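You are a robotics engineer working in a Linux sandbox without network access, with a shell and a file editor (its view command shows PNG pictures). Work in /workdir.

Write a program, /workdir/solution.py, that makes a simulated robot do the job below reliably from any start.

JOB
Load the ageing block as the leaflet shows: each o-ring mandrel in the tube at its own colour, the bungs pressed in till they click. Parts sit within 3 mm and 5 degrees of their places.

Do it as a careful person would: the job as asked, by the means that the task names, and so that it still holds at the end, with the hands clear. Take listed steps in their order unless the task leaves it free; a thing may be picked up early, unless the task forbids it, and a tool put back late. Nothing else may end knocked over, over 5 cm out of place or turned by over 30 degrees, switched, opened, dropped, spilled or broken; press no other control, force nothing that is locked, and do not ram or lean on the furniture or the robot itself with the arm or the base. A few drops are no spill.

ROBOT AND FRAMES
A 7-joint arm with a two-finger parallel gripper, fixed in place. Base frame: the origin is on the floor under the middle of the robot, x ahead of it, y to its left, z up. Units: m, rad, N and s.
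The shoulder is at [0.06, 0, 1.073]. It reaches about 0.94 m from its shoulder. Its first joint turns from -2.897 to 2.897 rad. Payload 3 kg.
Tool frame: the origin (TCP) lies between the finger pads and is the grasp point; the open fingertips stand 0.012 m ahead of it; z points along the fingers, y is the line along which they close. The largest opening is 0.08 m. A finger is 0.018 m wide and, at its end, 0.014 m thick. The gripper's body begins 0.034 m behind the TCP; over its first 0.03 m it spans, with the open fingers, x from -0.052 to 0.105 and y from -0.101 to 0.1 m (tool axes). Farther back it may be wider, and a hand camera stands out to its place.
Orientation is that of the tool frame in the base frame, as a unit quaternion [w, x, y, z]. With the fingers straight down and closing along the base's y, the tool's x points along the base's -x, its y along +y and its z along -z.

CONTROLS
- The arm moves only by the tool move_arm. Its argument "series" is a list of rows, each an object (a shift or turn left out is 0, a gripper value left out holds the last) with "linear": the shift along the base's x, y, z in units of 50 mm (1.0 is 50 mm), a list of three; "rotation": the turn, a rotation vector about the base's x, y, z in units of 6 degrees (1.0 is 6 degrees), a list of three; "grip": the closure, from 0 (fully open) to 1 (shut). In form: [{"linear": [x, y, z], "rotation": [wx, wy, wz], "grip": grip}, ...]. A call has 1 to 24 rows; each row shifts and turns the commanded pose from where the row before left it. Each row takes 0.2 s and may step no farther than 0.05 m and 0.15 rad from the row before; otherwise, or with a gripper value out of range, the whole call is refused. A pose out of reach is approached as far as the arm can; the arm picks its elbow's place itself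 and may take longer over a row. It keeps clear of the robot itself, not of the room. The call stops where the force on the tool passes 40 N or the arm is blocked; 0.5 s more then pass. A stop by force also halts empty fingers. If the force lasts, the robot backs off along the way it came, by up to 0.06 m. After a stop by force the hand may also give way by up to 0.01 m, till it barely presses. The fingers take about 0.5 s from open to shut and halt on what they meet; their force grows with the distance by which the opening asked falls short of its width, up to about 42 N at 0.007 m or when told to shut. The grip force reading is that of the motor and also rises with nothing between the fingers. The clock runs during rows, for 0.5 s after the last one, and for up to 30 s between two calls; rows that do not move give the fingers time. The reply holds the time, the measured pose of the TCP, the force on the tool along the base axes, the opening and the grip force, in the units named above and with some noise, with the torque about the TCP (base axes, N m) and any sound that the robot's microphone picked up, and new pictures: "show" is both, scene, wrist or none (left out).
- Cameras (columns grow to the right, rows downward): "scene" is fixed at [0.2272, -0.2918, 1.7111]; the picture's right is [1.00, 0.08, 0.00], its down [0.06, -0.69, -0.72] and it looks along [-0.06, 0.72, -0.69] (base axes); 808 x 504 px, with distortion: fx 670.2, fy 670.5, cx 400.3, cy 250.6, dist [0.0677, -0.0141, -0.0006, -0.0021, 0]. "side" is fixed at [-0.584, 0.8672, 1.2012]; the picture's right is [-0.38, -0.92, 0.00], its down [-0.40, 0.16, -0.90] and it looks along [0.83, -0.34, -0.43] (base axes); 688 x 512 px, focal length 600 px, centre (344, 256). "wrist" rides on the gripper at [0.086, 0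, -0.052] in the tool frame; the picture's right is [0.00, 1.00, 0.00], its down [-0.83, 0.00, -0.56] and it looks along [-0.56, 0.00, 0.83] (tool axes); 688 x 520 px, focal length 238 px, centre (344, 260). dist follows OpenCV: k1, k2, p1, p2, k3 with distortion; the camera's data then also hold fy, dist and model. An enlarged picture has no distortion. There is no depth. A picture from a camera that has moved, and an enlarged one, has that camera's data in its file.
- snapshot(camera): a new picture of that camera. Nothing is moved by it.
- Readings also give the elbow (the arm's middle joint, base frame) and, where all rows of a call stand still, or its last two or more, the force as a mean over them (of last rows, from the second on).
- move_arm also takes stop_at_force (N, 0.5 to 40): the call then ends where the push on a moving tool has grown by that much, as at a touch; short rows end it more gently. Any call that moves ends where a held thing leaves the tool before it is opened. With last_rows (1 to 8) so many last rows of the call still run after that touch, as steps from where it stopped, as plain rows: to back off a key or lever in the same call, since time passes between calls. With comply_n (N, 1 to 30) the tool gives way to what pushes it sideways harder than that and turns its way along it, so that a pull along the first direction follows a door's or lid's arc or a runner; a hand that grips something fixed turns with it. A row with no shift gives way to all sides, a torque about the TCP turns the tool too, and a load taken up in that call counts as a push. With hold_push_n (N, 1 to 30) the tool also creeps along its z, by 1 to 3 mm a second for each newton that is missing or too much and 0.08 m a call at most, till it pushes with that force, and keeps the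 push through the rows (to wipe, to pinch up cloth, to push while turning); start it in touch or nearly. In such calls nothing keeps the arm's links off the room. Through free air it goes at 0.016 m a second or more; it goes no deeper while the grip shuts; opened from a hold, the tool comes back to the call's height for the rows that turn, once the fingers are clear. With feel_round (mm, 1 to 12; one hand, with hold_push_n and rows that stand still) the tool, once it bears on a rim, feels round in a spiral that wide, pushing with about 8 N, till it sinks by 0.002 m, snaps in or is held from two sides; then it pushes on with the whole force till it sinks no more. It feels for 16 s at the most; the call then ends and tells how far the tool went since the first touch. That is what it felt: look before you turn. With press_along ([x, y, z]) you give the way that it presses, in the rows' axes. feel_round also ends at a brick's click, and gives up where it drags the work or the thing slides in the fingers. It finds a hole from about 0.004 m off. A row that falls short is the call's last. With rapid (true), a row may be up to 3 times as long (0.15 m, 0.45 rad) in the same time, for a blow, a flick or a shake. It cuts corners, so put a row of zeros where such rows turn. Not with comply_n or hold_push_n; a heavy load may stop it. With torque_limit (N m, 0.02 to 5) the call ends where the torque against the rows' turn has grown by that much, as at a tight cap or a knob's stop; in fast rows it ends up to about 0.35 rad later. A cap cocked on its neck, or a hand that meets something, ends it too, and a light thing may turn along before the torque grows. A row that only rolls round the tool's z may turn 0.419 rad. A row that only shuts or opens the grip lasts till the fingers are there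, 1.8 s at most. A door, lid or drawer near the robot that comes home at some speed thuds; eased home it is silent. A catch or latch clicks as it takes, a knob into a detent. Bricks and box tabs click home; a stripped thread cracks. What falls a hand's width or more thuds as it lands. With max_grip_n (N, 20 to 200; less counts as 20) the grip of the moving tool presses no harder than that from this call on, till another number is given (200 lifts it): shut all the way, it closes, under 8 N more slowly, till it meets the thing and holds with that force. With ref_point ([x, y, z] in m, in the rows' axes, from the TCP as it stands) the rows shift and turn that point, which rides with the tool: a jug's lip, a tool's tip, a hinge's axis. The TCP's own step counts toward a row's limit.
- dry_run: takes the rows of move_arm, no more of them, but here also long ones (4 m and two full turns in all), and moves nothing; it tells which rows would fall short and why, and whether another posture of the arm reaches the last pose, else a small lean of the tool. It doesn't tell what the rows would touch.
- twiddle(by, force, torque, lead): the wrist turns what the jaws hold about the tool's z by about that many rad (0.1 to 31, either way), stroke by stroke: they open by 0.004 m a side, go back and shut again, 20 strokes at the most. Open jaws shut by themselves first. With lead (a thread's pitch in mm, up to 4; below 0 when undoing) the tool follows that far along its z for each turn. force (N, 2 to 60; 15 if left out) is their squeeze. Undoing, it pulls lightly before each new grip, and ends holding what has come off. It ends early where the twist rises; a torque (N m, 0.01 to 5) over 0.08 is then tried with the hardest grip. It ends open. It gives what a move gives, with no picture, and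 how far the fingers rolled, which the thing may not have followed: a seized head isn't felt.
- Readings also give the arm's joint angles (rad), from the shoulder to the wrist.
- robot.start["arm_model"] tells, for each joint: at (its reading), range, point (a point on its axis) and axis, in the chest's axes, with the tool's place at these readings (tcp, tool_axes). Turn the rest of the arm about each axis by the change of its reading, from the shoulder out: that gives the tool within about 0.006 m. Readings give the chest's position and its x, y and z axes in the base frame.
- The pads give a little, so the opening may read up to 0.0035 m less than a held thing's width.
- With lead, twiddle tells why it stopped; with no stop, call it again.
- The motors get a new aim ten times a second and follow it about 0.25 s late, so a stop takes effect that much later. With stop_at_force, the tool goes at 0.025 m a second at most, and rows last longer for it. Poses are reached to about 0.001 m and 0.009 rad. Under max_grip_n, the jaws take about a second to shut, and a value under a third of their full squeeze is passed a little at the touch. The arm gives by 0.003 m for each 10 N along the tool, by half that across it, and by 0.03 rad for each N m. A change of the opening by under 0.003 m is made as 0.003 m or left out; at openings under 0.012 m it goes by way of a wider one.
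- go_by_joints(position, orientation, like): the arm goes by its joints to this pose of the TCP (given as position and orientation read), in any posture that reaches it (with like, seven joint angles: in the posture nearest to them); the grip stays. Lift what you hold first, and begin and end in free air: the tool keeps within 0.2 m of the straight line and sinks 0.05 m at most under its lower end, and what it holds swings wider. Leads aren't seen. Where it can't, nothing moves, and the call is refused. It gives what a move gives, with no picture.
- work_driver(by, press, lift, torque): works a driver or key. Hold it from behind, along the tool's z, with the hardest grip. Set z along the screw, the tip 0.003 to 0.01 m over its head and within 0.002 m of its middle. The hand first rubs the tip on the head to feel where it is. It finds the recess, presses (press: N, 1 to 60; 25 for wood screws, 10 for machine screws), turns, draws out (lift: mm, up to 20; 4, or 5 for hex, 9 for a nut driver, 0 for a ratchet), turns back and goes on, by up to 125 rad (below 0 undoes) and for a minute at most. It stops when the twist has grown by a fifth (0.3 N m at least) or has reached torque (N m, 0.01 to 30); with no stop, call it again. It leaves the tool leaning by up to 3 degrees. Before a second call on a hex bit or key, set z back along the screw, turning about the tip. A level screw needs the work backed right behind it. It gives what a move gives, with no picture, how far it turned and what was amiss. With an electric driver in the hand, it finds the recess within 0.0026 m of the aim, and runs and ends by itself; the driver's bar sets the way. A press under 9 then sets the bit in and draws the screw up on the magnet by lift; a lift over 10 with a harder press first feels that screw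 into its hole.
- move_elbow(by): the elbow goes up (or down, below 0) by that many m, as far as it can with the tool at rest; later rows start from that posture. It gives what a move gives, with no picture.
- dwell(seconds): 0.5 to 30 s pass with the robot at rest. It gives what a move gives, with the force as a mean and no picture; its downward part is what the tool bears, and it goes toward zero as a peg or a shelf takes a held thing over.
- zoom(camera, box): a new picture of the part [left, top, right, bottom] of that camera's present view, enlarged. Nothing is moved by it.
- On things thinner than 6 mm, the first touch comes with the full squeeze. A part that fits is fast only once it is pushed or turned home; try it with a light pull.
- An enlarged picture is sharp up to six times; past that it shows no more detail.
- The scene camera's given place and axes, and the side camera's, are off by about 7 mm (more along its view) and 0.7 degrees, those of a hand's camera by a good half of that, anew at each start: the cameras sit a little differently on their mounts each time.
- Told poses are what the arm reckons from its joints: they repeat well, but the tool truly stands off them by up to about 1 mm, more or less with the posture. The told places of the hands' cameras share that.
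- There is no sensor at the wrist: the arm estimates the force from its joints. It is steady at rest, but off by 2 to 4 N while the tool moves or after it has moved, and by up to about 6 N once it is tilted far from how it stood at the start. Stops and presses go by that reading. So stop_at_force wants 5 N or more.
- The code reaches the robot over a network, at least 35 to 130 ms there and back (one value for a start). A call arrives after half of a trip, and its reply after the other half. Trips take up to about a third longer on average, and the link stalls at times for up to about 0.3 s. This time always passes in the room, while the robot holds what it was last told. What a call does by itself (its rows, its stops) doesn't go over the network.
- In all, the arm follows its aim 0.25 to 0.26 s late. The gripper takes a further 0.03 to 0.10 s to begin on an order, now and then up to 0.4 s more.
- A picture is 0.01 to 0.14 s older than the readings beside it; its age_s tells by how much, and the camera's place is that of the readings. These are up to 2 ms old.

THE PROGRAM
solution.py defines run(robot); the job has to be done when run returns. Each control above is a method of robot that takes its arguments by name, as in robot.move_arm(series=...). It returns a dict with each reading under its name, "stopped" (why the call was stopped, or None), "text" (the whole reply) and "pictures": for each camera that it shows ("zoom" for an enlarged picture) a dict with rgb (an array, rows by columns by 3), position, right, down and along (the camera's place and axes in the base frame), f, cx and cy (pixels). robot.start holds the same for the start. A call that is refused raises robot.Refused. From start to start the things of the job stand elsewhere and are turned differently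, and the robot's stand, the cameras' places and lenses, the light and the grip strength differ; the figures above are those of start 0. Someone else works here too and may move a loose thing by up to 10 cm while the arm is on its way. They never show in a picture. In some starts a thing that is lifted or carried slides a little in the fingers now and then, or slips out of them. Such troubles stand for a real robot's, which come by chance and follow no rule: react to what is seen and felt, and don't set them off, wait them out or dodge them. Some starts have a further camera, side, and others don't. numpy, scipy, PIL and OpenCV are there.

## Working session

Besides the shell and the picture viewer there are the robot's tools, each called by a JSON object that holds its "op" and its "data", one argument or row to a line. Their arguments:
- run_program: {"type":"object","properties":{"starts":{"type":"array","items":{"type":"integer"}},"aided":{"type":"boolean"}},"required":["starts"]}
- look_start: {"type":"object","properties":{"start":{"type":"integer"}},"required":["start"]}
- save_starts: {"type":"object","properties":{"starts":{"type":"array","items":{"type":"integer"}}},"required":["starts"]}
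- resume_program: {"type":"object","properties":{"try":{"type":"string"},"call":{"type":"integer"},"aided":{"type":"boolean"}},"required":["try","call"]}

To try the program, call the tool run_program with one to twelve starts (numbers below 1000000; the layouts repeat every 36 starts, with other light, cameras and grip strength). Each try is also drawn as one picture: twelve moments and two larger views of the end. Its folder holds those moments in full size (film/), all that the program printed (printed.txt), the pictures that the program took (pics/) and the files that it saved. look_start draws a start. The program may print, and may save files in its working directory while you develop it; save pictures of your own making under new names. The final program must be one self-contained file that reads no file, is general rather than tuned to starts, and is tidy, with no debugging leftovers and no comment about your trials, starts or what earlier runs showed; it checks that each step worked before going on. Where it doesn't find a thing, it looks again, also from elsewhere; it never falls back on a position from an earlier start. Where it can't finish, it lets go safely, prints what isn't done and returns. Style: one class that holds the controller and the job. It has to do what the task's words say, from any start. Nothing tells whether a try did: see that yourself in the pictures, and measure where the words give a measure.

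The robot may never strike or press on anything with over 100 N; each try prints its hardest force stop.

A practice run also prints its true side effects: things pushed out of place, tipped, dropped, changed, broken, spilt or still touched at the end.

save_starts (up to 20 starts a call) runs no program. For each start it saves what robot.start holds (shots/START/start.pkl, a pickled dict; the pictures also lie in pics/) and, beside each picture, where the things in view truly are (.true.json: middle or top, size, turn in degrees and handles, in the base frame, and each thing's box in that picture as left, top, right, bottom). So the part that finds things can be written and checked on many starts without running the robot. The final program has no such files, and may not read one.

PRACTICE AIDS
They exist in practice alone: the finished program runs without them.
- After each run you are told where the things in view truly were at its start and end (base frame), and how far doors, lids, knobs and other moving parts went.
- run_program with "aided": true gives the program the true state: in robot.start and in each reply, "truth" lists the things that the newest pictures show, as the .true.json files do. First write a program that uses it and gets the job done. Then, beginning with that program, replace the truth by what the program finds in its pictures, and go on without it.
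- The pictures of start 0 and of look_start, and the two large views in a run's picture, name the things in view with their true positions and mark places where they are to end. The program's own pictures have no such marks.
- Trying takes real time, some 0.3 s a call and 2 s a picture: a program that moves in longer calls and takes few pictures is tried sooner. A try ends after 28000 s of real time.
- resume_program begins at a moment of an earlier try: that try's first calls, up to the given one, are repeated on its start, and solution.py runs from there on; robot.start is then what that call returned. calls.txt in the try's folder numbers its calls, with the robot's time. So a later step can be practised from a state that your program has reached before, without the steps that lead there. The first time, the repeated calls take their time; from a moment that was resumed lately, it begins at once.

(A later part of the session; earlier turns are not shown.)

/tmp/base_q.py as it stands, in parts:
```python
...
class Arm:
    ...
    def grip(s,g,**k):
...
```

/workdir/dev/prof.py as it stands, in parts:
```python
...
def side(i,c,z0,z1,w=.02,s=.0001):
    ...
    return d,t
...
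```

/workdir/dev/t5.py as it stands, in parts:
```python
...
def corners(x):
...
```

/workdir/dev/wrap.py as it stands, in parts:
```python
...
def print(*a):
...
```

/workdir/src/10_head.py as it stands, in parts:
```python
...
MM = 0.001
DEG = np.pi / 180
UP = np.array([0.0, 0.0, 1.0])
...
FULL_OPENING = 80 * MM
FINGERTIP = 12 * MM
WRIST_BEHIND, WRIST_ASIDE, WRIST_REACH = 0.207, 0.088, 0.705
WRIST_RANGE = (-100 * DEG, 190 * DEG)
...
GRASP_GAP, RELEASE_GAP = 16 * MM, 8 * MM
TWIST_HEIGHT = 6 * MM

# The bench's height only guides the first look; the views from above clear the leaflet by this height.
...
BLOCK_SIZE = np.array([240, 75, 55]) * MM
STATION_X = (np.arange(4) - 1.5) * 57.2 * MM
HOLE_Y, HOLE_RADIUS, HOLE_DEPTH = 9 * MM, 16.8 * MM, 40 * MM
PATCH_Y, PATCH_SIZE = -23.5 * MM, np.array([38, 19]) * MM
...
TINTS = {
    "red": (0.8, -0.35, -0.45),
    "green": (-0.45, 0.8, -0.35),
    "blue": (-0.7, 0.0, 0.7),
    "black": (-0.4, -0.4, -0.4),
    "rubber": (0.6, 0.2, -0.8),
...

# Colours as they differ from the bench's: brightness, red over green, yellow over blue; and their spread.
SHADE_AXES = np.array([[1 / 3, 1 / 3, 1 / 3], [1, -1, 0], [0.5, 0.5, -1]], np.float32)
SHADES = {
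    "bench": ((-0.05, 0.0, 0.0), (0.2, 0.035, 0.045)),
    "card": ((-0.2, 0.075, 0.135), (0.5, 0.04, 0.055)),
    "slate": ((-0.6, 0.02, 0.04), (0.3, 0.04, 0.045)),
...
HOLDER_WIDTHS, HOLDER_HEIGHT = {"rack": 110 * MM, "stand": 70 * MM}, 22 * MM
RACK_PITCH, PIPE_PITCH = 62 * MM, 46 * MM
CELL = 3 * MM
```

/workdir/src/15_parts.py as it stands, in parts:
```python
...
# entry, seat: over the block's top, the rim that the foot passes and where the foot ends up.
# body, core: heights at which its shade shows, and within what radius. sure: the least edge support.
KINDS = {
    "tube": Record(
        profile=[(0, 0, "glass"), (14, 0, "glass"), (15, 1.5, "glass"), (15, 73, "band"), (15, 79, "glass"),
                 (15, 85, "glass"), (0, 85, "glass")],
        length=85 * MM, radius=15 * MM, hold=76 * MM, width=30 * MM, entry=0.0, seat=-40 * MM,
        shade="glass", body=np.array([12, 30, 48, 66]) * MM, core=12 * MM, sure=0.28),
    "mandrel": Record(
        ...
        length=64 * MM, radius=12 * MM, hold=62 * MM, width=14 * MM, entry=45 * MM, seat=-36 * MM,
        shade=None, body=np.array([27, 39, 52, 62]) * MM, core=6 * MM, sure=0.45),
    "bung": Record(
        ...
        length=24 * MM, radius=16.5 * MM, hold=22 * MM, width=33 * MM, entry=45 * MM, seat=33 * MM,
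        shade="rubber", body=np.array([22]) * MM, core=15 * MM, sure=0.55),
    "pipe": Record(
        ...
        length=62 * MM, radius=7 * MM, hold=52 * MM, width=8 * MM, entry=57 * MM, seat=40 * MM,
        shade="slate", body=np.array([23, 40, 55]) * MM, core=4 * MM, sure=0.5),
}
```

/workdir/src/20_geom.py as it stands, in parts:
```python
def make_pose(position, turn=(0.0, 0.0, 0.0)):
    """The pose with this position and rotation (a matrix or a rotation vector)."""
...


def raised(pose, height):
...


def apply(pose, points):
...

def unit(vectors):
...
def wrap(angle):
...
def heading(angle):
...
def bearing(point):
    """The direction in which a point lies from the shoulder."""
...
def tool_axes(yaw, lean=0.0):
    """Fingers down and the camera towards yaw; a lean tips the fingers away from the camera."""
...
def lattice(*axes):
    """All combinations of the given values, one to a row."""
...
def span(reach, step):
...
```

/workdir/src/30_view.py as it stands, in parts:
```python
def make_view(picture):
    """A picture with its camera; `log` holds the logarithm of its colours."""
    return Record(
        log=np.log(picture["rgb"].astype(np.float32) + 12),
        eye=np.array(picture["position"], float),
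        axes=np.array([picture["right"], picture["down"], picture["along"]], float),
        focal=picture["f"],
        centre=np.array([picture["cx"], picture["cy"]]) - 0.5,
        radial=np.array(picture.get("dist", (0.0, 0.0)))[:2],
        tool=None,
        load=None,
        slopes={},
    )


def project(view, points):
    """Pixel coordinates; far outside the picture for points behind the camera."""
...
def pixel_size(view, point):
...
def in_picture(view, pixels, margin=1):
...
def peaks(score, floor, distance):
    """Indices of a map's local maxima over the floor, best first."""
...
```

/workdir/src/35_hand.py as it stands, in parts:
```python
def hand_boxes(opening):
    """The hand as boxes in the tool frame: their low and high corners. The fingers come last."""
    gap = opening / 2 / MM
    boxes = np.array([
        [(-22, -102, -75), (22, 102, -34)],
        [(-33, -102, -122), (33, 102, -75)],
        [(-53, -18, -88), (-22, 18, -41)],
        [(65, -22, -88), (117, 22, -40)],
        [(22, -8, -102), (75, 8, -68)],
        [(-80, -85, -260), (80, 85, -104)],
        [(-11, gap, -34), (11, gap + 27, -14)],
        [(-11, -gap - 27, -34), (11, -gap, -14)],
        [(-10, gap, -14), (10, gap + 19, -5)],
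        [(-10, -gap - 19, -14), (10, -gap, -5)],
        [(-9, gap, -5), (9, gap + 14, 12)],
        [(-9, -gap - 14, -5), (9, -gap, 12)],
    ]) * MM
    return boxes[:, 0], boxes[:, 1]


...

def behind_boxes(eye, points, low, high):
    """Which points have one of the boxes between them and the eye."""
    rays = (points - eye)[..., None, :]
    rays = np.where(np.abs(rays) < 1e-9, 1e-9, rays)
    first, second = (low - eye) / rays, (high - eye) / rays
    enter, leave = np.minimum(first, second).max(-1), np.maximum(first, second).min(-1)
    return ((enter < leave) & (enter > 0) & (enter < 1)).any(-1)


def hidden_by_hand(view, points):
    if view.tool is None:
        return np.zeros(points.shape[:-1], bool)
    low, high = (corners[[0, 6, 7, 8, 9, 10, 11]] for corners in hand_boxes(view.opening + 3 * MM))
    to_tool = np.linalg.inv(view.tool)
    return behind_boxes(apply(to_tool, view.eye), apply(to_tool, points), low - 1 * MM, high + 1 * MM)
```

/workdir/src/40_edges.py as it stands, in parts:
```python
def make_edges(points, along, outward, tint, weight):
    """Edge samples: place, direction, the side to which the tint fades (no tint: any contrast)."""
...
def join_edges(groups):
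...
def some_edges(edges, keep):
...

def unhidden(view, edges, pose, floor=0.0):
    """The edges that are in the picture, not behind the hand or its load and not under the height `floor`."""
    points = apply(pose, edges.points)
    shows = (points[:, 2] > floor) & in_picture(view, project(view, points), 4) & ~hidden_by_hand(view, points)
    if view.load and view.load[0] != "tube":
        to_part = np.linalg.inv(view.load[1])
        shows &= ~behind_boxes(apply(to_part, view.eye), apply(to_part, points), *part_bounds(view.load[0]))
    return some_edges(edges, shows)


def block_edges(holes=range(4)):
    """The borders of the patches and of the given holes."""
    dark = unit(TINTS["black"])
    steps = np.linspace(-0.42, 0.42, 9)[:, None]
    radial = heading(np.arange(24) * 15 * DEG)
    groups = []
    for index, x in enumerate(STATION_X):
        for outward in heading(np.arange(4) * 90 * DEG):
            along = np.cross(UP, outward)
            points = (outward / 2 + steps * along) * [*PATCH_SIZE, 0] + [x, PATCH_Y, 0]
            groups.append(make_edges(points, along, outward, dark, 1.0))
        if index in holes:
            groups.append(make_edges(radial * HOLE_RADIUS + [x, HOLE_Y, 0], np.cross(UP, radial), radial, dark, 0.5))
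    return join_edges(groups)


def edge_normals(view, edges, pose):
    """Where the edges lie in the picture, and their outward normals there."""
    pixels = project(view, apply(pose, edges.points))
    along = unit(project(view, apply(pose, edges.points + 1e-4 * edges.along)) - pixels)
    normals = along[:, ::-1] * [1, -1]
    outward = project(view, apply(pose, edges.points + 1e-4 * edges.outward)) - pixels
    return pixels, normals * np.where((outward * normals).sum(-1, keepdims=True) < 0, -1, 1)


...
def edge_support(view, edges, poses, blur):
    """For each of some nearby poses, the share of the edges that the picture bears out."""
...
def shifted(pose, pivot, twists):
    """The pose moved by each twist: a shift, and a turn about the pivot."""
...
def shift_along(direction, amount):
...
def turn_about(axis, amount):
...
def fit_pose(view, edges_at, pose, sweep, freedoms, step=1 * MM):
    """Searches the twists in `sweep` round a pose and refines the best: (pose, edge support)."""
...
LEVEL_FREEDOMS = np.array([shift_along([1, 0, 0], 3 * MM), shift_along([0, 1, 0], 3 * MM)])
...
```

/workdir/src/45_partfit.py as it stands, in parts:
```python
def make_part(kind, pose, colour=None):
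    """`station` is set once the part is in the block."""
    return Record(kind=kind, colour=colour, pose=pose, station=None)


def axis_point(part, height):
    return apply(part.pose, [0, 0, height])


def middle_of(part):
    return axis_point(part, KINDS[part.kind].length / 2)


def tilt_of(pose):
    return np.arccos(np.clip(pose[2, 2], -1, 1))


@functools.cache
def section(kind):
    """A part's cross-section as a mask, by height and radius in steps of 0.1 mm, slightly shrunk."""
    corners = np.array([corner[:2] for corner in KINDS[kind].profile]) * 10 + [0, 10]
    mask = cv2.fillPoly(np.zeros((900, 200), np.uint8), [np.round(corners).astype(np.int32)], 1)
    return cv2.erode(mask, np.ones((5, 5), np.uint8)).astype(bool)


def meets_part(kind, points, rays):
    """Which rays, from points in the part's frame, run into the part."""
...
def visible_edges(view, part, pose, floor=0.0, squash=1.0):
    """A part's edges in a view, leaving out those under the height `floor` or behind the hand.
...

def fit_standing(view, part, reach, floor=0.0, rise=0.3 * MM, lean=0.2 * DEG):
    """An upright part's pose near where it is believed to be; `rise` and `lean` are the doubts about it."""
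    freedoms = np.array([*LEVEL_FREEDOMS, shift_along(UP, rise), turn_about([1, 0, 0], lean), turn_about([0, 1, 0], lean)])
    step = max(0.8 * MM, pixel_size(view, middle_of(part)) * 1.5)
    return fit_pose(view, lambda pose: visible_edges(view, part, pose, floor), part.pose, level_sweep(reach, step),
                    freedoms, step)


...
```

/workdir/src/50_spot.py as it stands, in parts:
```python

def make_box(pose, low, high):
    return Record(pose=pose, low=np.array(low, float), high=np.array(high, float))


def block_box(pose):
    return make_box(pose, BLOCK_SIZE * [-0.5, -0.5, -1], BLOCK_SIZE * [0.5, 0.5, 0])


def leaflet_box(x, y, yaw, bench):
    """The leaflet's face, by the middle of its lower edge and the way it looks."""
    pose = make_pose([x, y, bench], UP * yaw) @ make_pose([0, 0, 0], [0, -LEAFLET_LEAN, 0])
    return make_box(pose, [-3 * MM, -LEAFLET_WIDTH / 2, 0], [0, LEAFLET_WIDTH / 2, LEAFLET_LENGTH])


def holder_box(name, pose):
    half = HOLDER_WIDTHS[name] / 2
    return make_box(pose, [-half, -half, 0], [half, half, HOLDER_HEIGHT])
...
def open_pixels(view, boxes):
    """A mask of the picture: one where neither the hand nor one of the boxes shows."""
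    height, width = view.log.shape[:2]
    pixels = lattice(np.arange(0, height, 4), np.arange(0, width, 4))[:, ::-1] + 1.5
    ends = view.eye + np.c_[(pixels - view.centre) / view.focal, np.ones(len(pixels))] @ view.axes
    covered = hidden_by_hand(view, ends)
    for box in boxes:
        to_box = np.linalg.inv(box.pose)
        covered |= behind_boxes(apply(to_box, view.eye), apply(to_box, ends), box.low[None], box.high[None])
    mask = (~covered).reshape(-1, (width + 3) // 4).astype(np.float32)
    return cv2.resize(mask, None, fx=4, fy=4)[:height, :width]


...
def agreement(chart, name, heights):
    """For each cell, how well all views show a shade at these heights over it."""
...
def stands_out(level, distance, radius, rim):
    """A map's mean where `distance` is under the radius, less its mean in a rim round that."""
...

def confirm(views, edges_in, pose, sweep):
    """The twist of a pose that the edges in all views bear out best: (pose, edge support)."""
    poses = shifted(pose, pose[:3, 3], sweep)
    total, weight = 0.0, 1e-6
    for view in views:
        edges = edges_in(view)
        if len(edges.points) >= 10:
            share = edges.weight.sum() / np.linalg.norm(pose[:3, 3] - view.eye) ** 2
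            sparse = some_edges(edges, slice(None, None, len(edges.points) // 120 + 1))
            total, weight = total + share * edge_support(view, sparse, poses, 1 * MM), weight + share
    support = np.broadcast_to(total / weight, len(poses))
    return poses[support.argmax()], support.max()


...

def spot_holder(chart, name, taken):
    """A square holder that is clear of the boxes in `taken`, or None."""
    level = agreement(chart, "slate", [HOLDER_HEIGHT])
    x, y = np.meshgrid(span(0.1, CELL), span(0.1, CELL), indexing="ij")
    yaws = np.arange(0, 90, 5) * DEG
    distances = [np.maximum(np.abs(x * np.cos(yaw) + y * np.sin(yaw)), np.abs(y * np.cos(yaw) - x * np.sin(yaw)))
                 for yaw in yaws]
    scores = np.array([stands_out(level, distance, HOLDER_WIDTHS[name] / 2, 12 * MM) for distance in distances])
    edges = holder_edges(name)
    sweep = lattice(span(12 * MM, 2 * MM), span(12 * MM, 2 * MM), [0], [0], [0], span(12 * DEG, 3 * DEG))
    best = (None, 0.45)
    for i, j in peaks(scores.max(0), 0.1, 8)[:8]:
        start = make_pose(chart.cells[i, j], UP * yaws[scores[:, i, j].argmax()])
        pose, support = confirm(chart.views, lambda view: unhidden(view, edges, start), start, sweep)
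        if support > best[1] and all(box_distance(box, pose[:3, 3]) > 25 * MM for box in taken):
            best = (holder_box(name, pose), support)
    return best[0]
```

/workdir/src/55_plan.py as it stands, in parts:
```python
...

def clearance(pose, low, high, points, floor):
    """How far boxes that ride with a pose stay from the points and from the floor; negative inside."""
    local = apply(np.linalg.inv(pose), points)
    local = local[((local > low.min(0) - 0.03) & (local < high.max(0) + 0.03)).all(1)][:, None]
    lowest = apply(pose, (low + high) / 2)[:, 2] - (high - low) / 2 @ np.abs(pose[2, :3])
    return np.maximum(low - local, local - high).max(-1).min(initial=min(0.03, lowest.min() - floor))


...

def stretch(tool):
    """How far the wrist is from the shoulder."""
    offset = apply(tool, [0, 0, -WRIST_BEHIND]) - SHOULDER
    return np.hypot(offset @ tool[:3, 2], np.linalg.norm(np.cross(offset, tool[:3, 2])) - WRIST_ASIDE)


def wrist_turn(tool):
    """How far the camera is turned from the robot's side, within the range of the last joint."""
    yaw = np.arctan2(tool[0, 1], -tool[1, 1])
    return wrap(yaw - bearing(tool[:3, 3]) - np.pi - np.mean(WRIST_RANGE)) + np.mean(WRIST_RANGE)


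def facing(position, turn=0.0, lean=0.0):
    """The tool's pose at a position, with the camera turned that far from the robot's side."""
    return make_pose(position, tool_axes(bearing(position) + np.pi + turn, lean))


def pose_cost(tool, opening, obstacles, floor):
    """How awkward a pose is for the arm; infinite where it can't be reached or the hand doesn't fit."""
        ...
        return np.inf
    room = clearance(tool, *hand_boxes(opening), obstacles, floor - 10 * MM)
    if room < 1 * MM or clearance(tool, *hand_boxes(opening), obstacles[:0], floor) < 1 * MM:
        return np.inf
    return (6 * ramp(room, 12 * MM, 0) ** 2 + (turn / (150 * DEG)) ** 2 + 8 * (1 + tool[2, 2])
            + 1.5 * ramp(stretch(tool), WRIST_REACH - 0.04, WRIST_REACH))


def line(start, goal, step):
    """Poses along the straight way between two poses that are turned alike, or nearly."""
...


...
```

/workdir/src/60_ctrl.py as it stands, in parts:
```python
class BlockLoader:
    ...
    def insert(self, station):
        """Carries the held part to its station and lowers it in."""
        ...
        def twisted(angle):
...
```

```bash
cd /workdir && cp -r src src_old1 && python3 - <<'EOF'
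def sub(p,a,b,n=1):
    s=open(p).read(); assert a in s,(p,a); open(p,'w').write(s.replace(a,b) if n==0 else s.replace(a,b,n))
def between(p,a,b,new):
    s=open(p).read(); i=s.index(a); j=s.index(b,i) if b else len(s); open(p,'w').write(s[:i]+new+s[j:])
# head
sub('src/10_head.py',"FINGERTIP = 12 * MM\n","FINGERTIP, FINGER_WIDTH = 12 * MM, 18 * MM\n")
sub('src/10_head.py',"TWIST_HEIGHT = 6 * MM\n","")
sub('src/10_head.py',"}\n\n\n\n# Colours","}\n\n# Colours")
sub('src/10_head.py',"CELL = 3 * MM\n","""
# The grid on which views of the bench are compared.
CELL = 3 * MM

# Setting in: the sideways nudges to try, along the tool's x and y, and how far over its seat a bung is twisted.
NUDGES = np.array([(0, 0), (0, 0), (2, 0), (-2, 0), (0, 2), (0, -2), (4, 0), (-4, 0)]) * MM
TWIST_HEIGHT = 6 * MM


""")
# parts
p='src/15_parts.py'
sub(p,"# body, core: heights at which its shade shows, and within what radius. sure: the least edge support.\n",
"# body, core: heights at which its shade shows, and within what radius. sure: the least edge support.\n"
"# falls: the tilts in degrees at which it may lie. rights: those from which it stands up when let go.\n")
sub(p,"core=12 * MM, sure=0.28),","core=12 * MM, sure=0.28,\n        falls=(90, 180), rights=(0,)),")
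sub(p,"core=6 * MM, sure=0.45),","core=6 * MM, sure=0.45,\n        falls=(91,), rights=(0,)),")
sub(p,"core=15 * MM, sure=0.55),","core=15 * MM, sure=0.55,\n        falls=(90, 70, 180), rights=(0, 10, 20)),")
sub(p,"core=4 * MM, sure=0.5),","core=4 * MM, sure=0.5,\n        falls=(93, 82), rights=()),")
open(p,'a').write("\n\n")
# view
sub('src/30_view.py',"        load=None,\n","        screens=[],\n")
sub('src/30_view.py','"""A picture with its camera; `log` holds the logarithm of its colours."""','"""A picture with its camera; `log` holds the logarithm of its colours, `screens` the boxes that hide things."""')
p='src/35_hand.py'
between(p,"def hidden_by_hand(",None,'''def hidden_by_hand(view, points):
    if view.tool is None:
        return np.zeros(points.shape[:-1], bool)
    low, high = (corners[[0, 6, 7, 8, 9, 10, 11]] for corners in hand_boxes(view.opening + 3 * MM))
    return hidden_by(view, make_box(view.tool, low - 1 * MM, high + 1 * MM), points)


''')
between(p,"def behind_boxes(","def hidden_by_hand(",'''def make_box(pose, low, high):
    return Record(pose=pose, low=np.array(low, float), high=np.array(high, float))


def hidden_by(view, box, points):
    """Which points have the box between them and the eye; it may have several pairs of corners."""
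    to_box = np.linalg.inv(box.pose)
    eye = apply(to_box, view.eye)
    rays = (apply(to_box, points) - eye)[..., None, :]
    rays = np.where(np.abs(rays) < 1e-9, 1e-9, rays)
    first, second = (box.low - eye) / rays, (box.high - eye) / rays
    enter, leave = np.minimum(first, second).max(-1), np.maximum(first, second).min(-1)
    return ((enter < leave) & (enter > 0) & (enter < 1)).any(-1)


''')
p='src/40_edges.py'
between(p,"def unhidden(","def edge_normals(",'''def unhidden(view, edges, pose, floor=0.0):
    """The edges that are in the picture, not behind the hand or a screen and not under the height `floor`."""
    points = apply(pose, edges.points)
    shows = (points[:, 2] > floor) & in_picture(view, project(view, points), 4) & ~hidden_by_hand(view, points)
    for box in view.screens:
        shows &= ~hidden_by(view, box, points)
    return some_edges(edges, shows)


def rectangle_edges(middle, size, count, tint, weight):
    """The border of a level rectangle, with so many samples to a side."""
    steps = np.linspace(-0.43, 0.43, count)[:, None]
    return join_edges([make_edges((outward / 2 + steps * np.cross(UP, outward)) * [*size, 0] + middle,
                                  np.cross(UP, outward), outward, tint, weight)
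                       for outward in heading(np.arange(4) * 90 * DEG)])


def hole_edges(middle, radius, count, weight):
    radial = heading(np.linspace(0, 2 * np.pi, count, endpoint=False))
    return make_edges(middle + radial * radius, np.cross(UP, radial), radial, unit(TINTS["black"]), weight)


def block_edges(holes=range(4)):
    """The borders of the patches and of the given holes; with holes missing, that of the top as well."""
    groups = [rectangle_edges([x, PATCH_Y, 0], PATCH_SIZE, 9, unit(TINTS["black"]), 1.0) for x in STATION_X]
    groups += [hole_edges([STATION_X[index], HOLE_Y, 0], HOLE_RADIUS, 24, 0.5) for index in holes]
    if len(holes) < 4:
        groups.append(rectangle_edges(np.zeros(3), BLOCK_SIZE[:2], 20, np.zeros(3), 0.4))
    return join_edges(groups)


''')
p='src/45_partfit.py'
between(p,"def make_part(","def axis_point(",'''def make_part(kind, pose, colour=None):
    """`station` is set once the part is in the block."""
    return Record(kind=kind, colour=colour, pose=pose, station=None, score=0.0)


def lowest_point(kind, tilt):
    """How far a part that is tilted so far reaches over its foot's middle; negative for under it."""
    return min(height * np.cos(tilt) - radius * abs(np.sin(tilt)) for radius, height, _ in KINDS[kind].profile) * MM


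def rest_pose(kind, point, tilt, yaw):
    """The pose of a part that rests on a level top with its middle over a point, tilted towards yaw."""
    pose = make_pose([0, 0, 0], UP * yaw) @ make_pose([0, 0, 0], [0, tilt, 0])
    pose[:3, 3] = point - pose[:3, 2] * [1, 1, 0] * KINDS[kind].length / 2 - UP * lowest_point(kind, tilt)
    return pose


def part_box(kind, pose):
    radius = KINDS[kind].radius
    return make_box(pose, [[-radius, -radius, 0.0]], [[radius, radius, KINDS[kind].length]])


''')
between(p,"def tilt_of(","@functools.cache",'''def tilt_of(pose):
    return np.arccos(np.clip(pose[2, 2], -1, 1))


def is_lying(pose):
    return abs(pose[2, 2]) < 0.8


def yaw_of(pose):
    return np.arctan2(-pose[0, 1], pose[1, 1])


''')
between(p,"def fit_standing(",None,'''def fit_resting(view, part, reach, floor=0.0, rise=0.3 * MM, lean=0.2 * DEG):
    """A part's pose near where it is believed to be; `rise` and `lean` are the doubts about it."""
    lying = is_lying(part.pose)
    freedoms = [*LEVEL_FREEDOMS, shift_along(UP, rise), turn_about(part.pose[:3, 1], lean + 2 * DEG * lying),
                turn_about(part.pose[:3, 0], lean + 5 * DEG * lying)]
    step = max(0.8 * MM, pixel_size(view, middle_of(part)) * 1.5)
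    turns = span(2.5 * reach / KINDS[part.kind].length * lying, 3 * step / KINDS[part.kind].length)
    sweep = lattice(span(reach, step), span(reach, step), span(rise // MM * MM, 1 * MM), [0], [0], turns)
    return fit_pose(view, lambda pose: visible_edges(view, part, pose, floor), part.pose, sweep, np.array(freedoms), step)


def fit_seated(view, part, block, rise=0.3 * MM):
    """The pose of a part in the block, from what shows of it over the thing that it sits in."""
    floor = block[2, 3] + (0.0 if part.kind == "mandrel" else KINDS[part.kind].entry)
    return fit_resting(view, part, 2.5 * MM, floor, rise, 0.5 * DEG)


def fit_held(view, part, grip, across, along, swing):
    """The pose of a part in the fingers, near the pose `grip` in the tool frame.

    The pads leave it free in their plane: to shift across and along its axis, and to swing, by up to these amounts.
    """
    pose = view.tool @ grip
    x, y, z = pose[:3, :3].T
    squash = min(1.0, (view.opening + 2.5 * MM) / KINDS["bung"].width) if part.kind == "bung" else 1.0
    twists = np.array([shift_along(x, 1.0), shift_along(z, 1.0), turn_about(y, 1.0)])
    sweep = lattice(span(across, 1 * MM), span(along, 1 * MM), span(swing, 2 * MM / KINDS[part.kind].length)) @ twists
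    doubts = np.minimum([[across], [along / 4], [swing / 4]], [[2 * MM], [2 * MM], [3 * DEG]])
    freedoms = np.array([*twists * doubts, shift_along(y, 0.5 * MM), turn_about(x, 0.3 * DEG)])
    return fit_pose(view, lambda pose: visible_edges(view, part, pose, squash=squash), pose, sweep, freedoms)


def between_pads(grip):
    """A part's pose in the tool frame once the pads have squared and centred it."""
    axis = unit(grip[:3, 2] * [1, 0, 1])
    return make_pose(grip[:3, 3] * [1, 0, 1], np.column_stack([np.cross([0, 1, 0], axis), [0, 1, 0], axis]))


def follow_grip(view, part, grip):
    """The held part's pose in the tool frame, which was `grip`; a slide counts only if it fits clearly better."""
    pose, support = fit_held(view, part, grip, 3 * MM, 0.4 * MM, 1 * DEG)
    for slide, margin in ((4 * MM, 0.06), (14 * MM, 0.1)):
        if support < KINDS[part.kind].sure + 0.4 - 2 * margin:
            slid, better = fit_held(view, part, grip, slide, slide, slide * 2 * DEG / MM)
            if better > support + margin:
                pose, support = slid, better
    return np.linalg.inv(view.tool) @ pose


def plumb(tool, grip, foot):
    """The tool's pose, turned no more than needed, that has the held part upright with its foot at a point."""
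    return make_pose(foot, UP * yaw_of(tool @ grip)) @ np.linalg.inv(grip)


''')
p='src/50_spot.py'
between(p,"\n\ndef make_box(","def block_box(","")
sub(p,'''        to_box = np.linalg.inv(box.pose)
        covered |= behind_boxes(apply(to_box, view.eye), apply(to_box, ends), box.low[None], box.high[None])
''','''        covered |= hidden_by(view, box, ends)
''')
between(p,"def confirm(","def spot_holder(",'''def confirm(views, edges_in, pose, pivot, sweep):
    """The twist of a pose that the edges in all views bear out best: (pose, edge support)."""
    poses = shifted(pose, pivot, sweep)
    total, weight = 0.0, 1e-6
    for view in views:
        edges = edges_in(view)
        if len(edges.points) >= 10:
            share = edges.weight.sum() / np.linalg.norm(pivot - view.eye) ** 2
            sparse = some_edges(edges, slice(None, None, len(edges.points) // 120 + 1))
            total, weight = total + share * edge_support(view, sparse, poses, 1 * MM), weight + share
    support = np.broadcast_to(total / weight, len(poses))
    return poses[support.argmax()], support.max()


def confirm_part(views, part, reach, floor=0.0):
    """Moves a part to where the views show it best, and notes their support as its score."""
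    turns = span(12 * DEG * is_lying(part.pose), 4 * DEG)
    sweep = lattice(span(reach, 1.5 * MM), span(reach, 1.5 * MM), [0], [0], [0], turns)
    part.pose, part.score = confirm(views, lambda view: visible_edges(view, part, part.pose, floor), part.pose,
                                    middle_of(part), sweep)
    return part


def spot_standing(chart, kind, colour):
    """The upright parts of a kind that the views suggest by their shade, each with its edge support."""
    model = KINDS[kind]
    level = agreement(chart, colour or model.shade, model.body)
    score = stands_out(level, np.hypot(*np.meshgrid(span(0.04, CELL), span(0.04, CELL))), model.core, 9 * MM)
    parts = [make_part(kind, make_pose(chart.cells[i, j]), colour) for i, j in peaks(score, 0.07, 5)[:14]]
    return [confirm_part(chart.views, part, 21 * MM if kind == "tube" else 9 * MM) for part in parts]


def spot_fallen(chart, kind, colour, is_free):
    """The fallen parts of a kind that the views suggest at points that are free, each with its edge support."""
    model = KINDS[kind]
    level = agreement(chart, colour or model.shade, [model.radius])
    x, y = np.meshgrid(span(0.07, CELL), span(0.07, CELL), indexing="ij")
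    yaws, half = np.arange(0, 180, 10) * DEG, max(model.length / 2 - model.core, 0)
    scores = np.array([stands_out(level, np.hypot(np.maximum(np.abs(x * np.cos(yaw) + y * np.sin(yaw)) - half, 0),
                                                  y * np.cos(yaw) - x * np.sin(yaw)), model.core, 9 * MM) for yaw in yaws])
    parts = []
    for i, j in [cell for cell in peaks(scores.max(0), 0.05, 6)[:40] if is_free(chart.cells[tuple(cell)])][:5]:
        turns = yaws[scores[:, i, j].argmax()] + np.arange(0, 360, 180 if half else 24) * DEG
        for tilt in model.falls:
            for yaw in turns[: 1 if tilt == 180 else None]:
                part = make_part(kind, rest_pose(kind, chart.cells[i, j], tilt * DEG, yaw), colour)
                parts.append(confirm_part(chart.views, part, 12 * MM if half else 6 * MM))
    return parts


def holder_edges(name):
    """The border of a holder's top, and the holes of the rack."""
    holes = lattice(*[[-RACK_PITCH / 2, RACK_PITCH / 2]] * 2, [HOLDER_HEIGHT]) if name == "rack" else []
    return join_edges([rectangle_edges(UP * HOLDER_HEIGHT, [HOLDER_WIDTHS[name]] * 2, 14, np.zeros(3), 1.0)]
                      + [hole_edges(middle, 16 * MM, 12, 1.0) for middle in holes])


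''')
sub(p,"edges, start), start, sweep)","edges, start), start, start[:3, 3], sweep)")
p='src/55_plan.py'
between(p,"def clearance(","def stretch(",'''def height_over(box, floor):
    """How far a box, which may have several pairs of corners, stays over a level."""
    middles = apply(box.pose, (box.low + box.high) / 2)
    return (middles[:, 2] - (box.high - box.low) / 2 @ np.abs(box.pose[2, :3])).min() - floor


def clearance(box, points):
    """How far such a box stays from the points, up to 30 mm; negative with one inside."""
    local = apply(np.linalg.inv(box.pose), points)
    local = local[((local > box.low.min(0) - 0.03) & (local < box.high.max(0) + 0.03)).all(1)][:, None]
    return np.maximum(box.low - local, local - box.high).max(-1).min(initial=0.03)


''')
between(p,"def wrist_turn(","def facing(",'''def wrist_turn(tool):
    """How far the camera is turned from the robot's side, within the range of the last joint."""
    return wrap(yaw_of(tool) - bearing(tool[:3, 3]) - np.mean(WRIST_RANGE)) + np.mean(WRIST_RANGE)


''')
between(p,"    room = clearance(tool, *hand","    return (6 *",'''    hand = hand_box(tool, opening)
    room = clearance(hand, obstacles)
    if min(room, height_over(hand, floor)) < 1 * MM:
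        return np.inf
''')
sub(p,"def line(",'''def grasps(part, lean, floor):
    """The tool's poses that have a part between the pads, with the tool leaning so far."""
    model, axis = KINDS[part.kind], part.pose[:3, 2]
    hold = 15 * MM if tilt_of(part.pose) > 135 * DEG else model.hold
    tools = []
    for yaw in yaw_of(part.pose) + np.arange(0, 360, 180 if is_lying(part.pose) else 10) * DEG:
        axes = tool_axes(yaw, lean)
        tips = np.abs(axis @ axes) @ [FINGER_WIDTH / 2, 0, FINGERTIP]
        tool = make_pose(axis_point(part, hold - FINGERTIP + tips), axes)
        tools.append(raised(tool, max(0.0, 1.5 * MM - height_over(tip_box(tool, model.width), floor))))
    return tools


def line(''')
open(p,'a').write("\n\n") if not open(p).read().endswith("\n\n") else None
p='src/35_hand.py'
s=open(p).read()
mb=s[s.index("def make_box("):s.index("def hidden_by(")]
s=s.replace(mb,"")
s=s.replace('''def hand_boxes(opening):
    """The hand as boxes in the tool frame: their low and high corners. The fingers come last."""''',mb.replace("    return Record(",'    """A box by its corners in the frame of a pose; with rows of corners, several boxes."""\n    return Record(')+'''def hand_box(tool, opening, rows=slice(None)):
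    """The hand as boxes, or some of them. The fingers come last."""''')
s=s.replace("    return boxes[:, 0], boxes[:, 1]\n",'''    return make_box(tool, boxes[rows, 0], boxes[rows, 1])


def tip_box(tool, opening):
    return hand_box(tool, opening, slice(-2, None))
''')
s=s.replace('''    low, high = (corners[[0, 6, 7, 8, 9, 10, 11]] for corners in hand_boxes(view.opening + 3 * MM))
    return hidden_by(view, make_box(view.tool, low - 1 * MM, high + 1 * MM), points)''','''    hand = hand_box(view.tool, view.opening + 3 * MM, [0, 6, 7, 8, 9, 10, 11])
    return hidden_by(view, make_box(view.tool, hand.low - 1 * MM, hand.high + 1 * MM), points)''')
s=s.replace('''between them and the eye; it may have several pairs of corners."""''','''between them and the eye."""''')
open(p,'w').write(s)
sub('src/55_plan.py','"""How far a box, which may have several pairs of corners, stays over a level."""','"""How far boxes stay over a level."""')
sub('src/55_plan.py','"""How far such a box stays from the points, up to 30 mm; negative with one inside."""','"""How far boxes stay from the points, up to 30 mm; negative with one inside."""')
EOF
python3 - <<'EOF'
import sys; sys.path.insert(0,'/workdir/dev')
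from lib import *
# wrist_turn equivalence: old: yaw=atan2(t[0,1],-t[1,1]); wrap(yaw-bearing-pi)
for turn in (0,50,-80,170):
    t=facing(np.array([.4,.3,.9]),turn*DEG,20*DEG); print(turn,wrist_turn(t)/DEG)
print(yaw_of(make_pose([0,0,0],UP*.3)), yaw_of(rest_pose('tube',np.zeros(3),90*DEG,.3)), rest_pose('tube',np.zeros(3),90*DEG,.3))
EOF
```

```text
0 -1.90833280887811e-14
50 49.99999999999997
-80 -80.00000000000003
170 169.99999999999994
0.30000000000000004 0.30000000000000004 [[ 0.    -0.296  0.955 -0.041]
 [ 0.     0.955  0.296 -0.013]
 [-1.     0.     0.     0.015]
 [ 0.     0.     0.     1.   ]]
```

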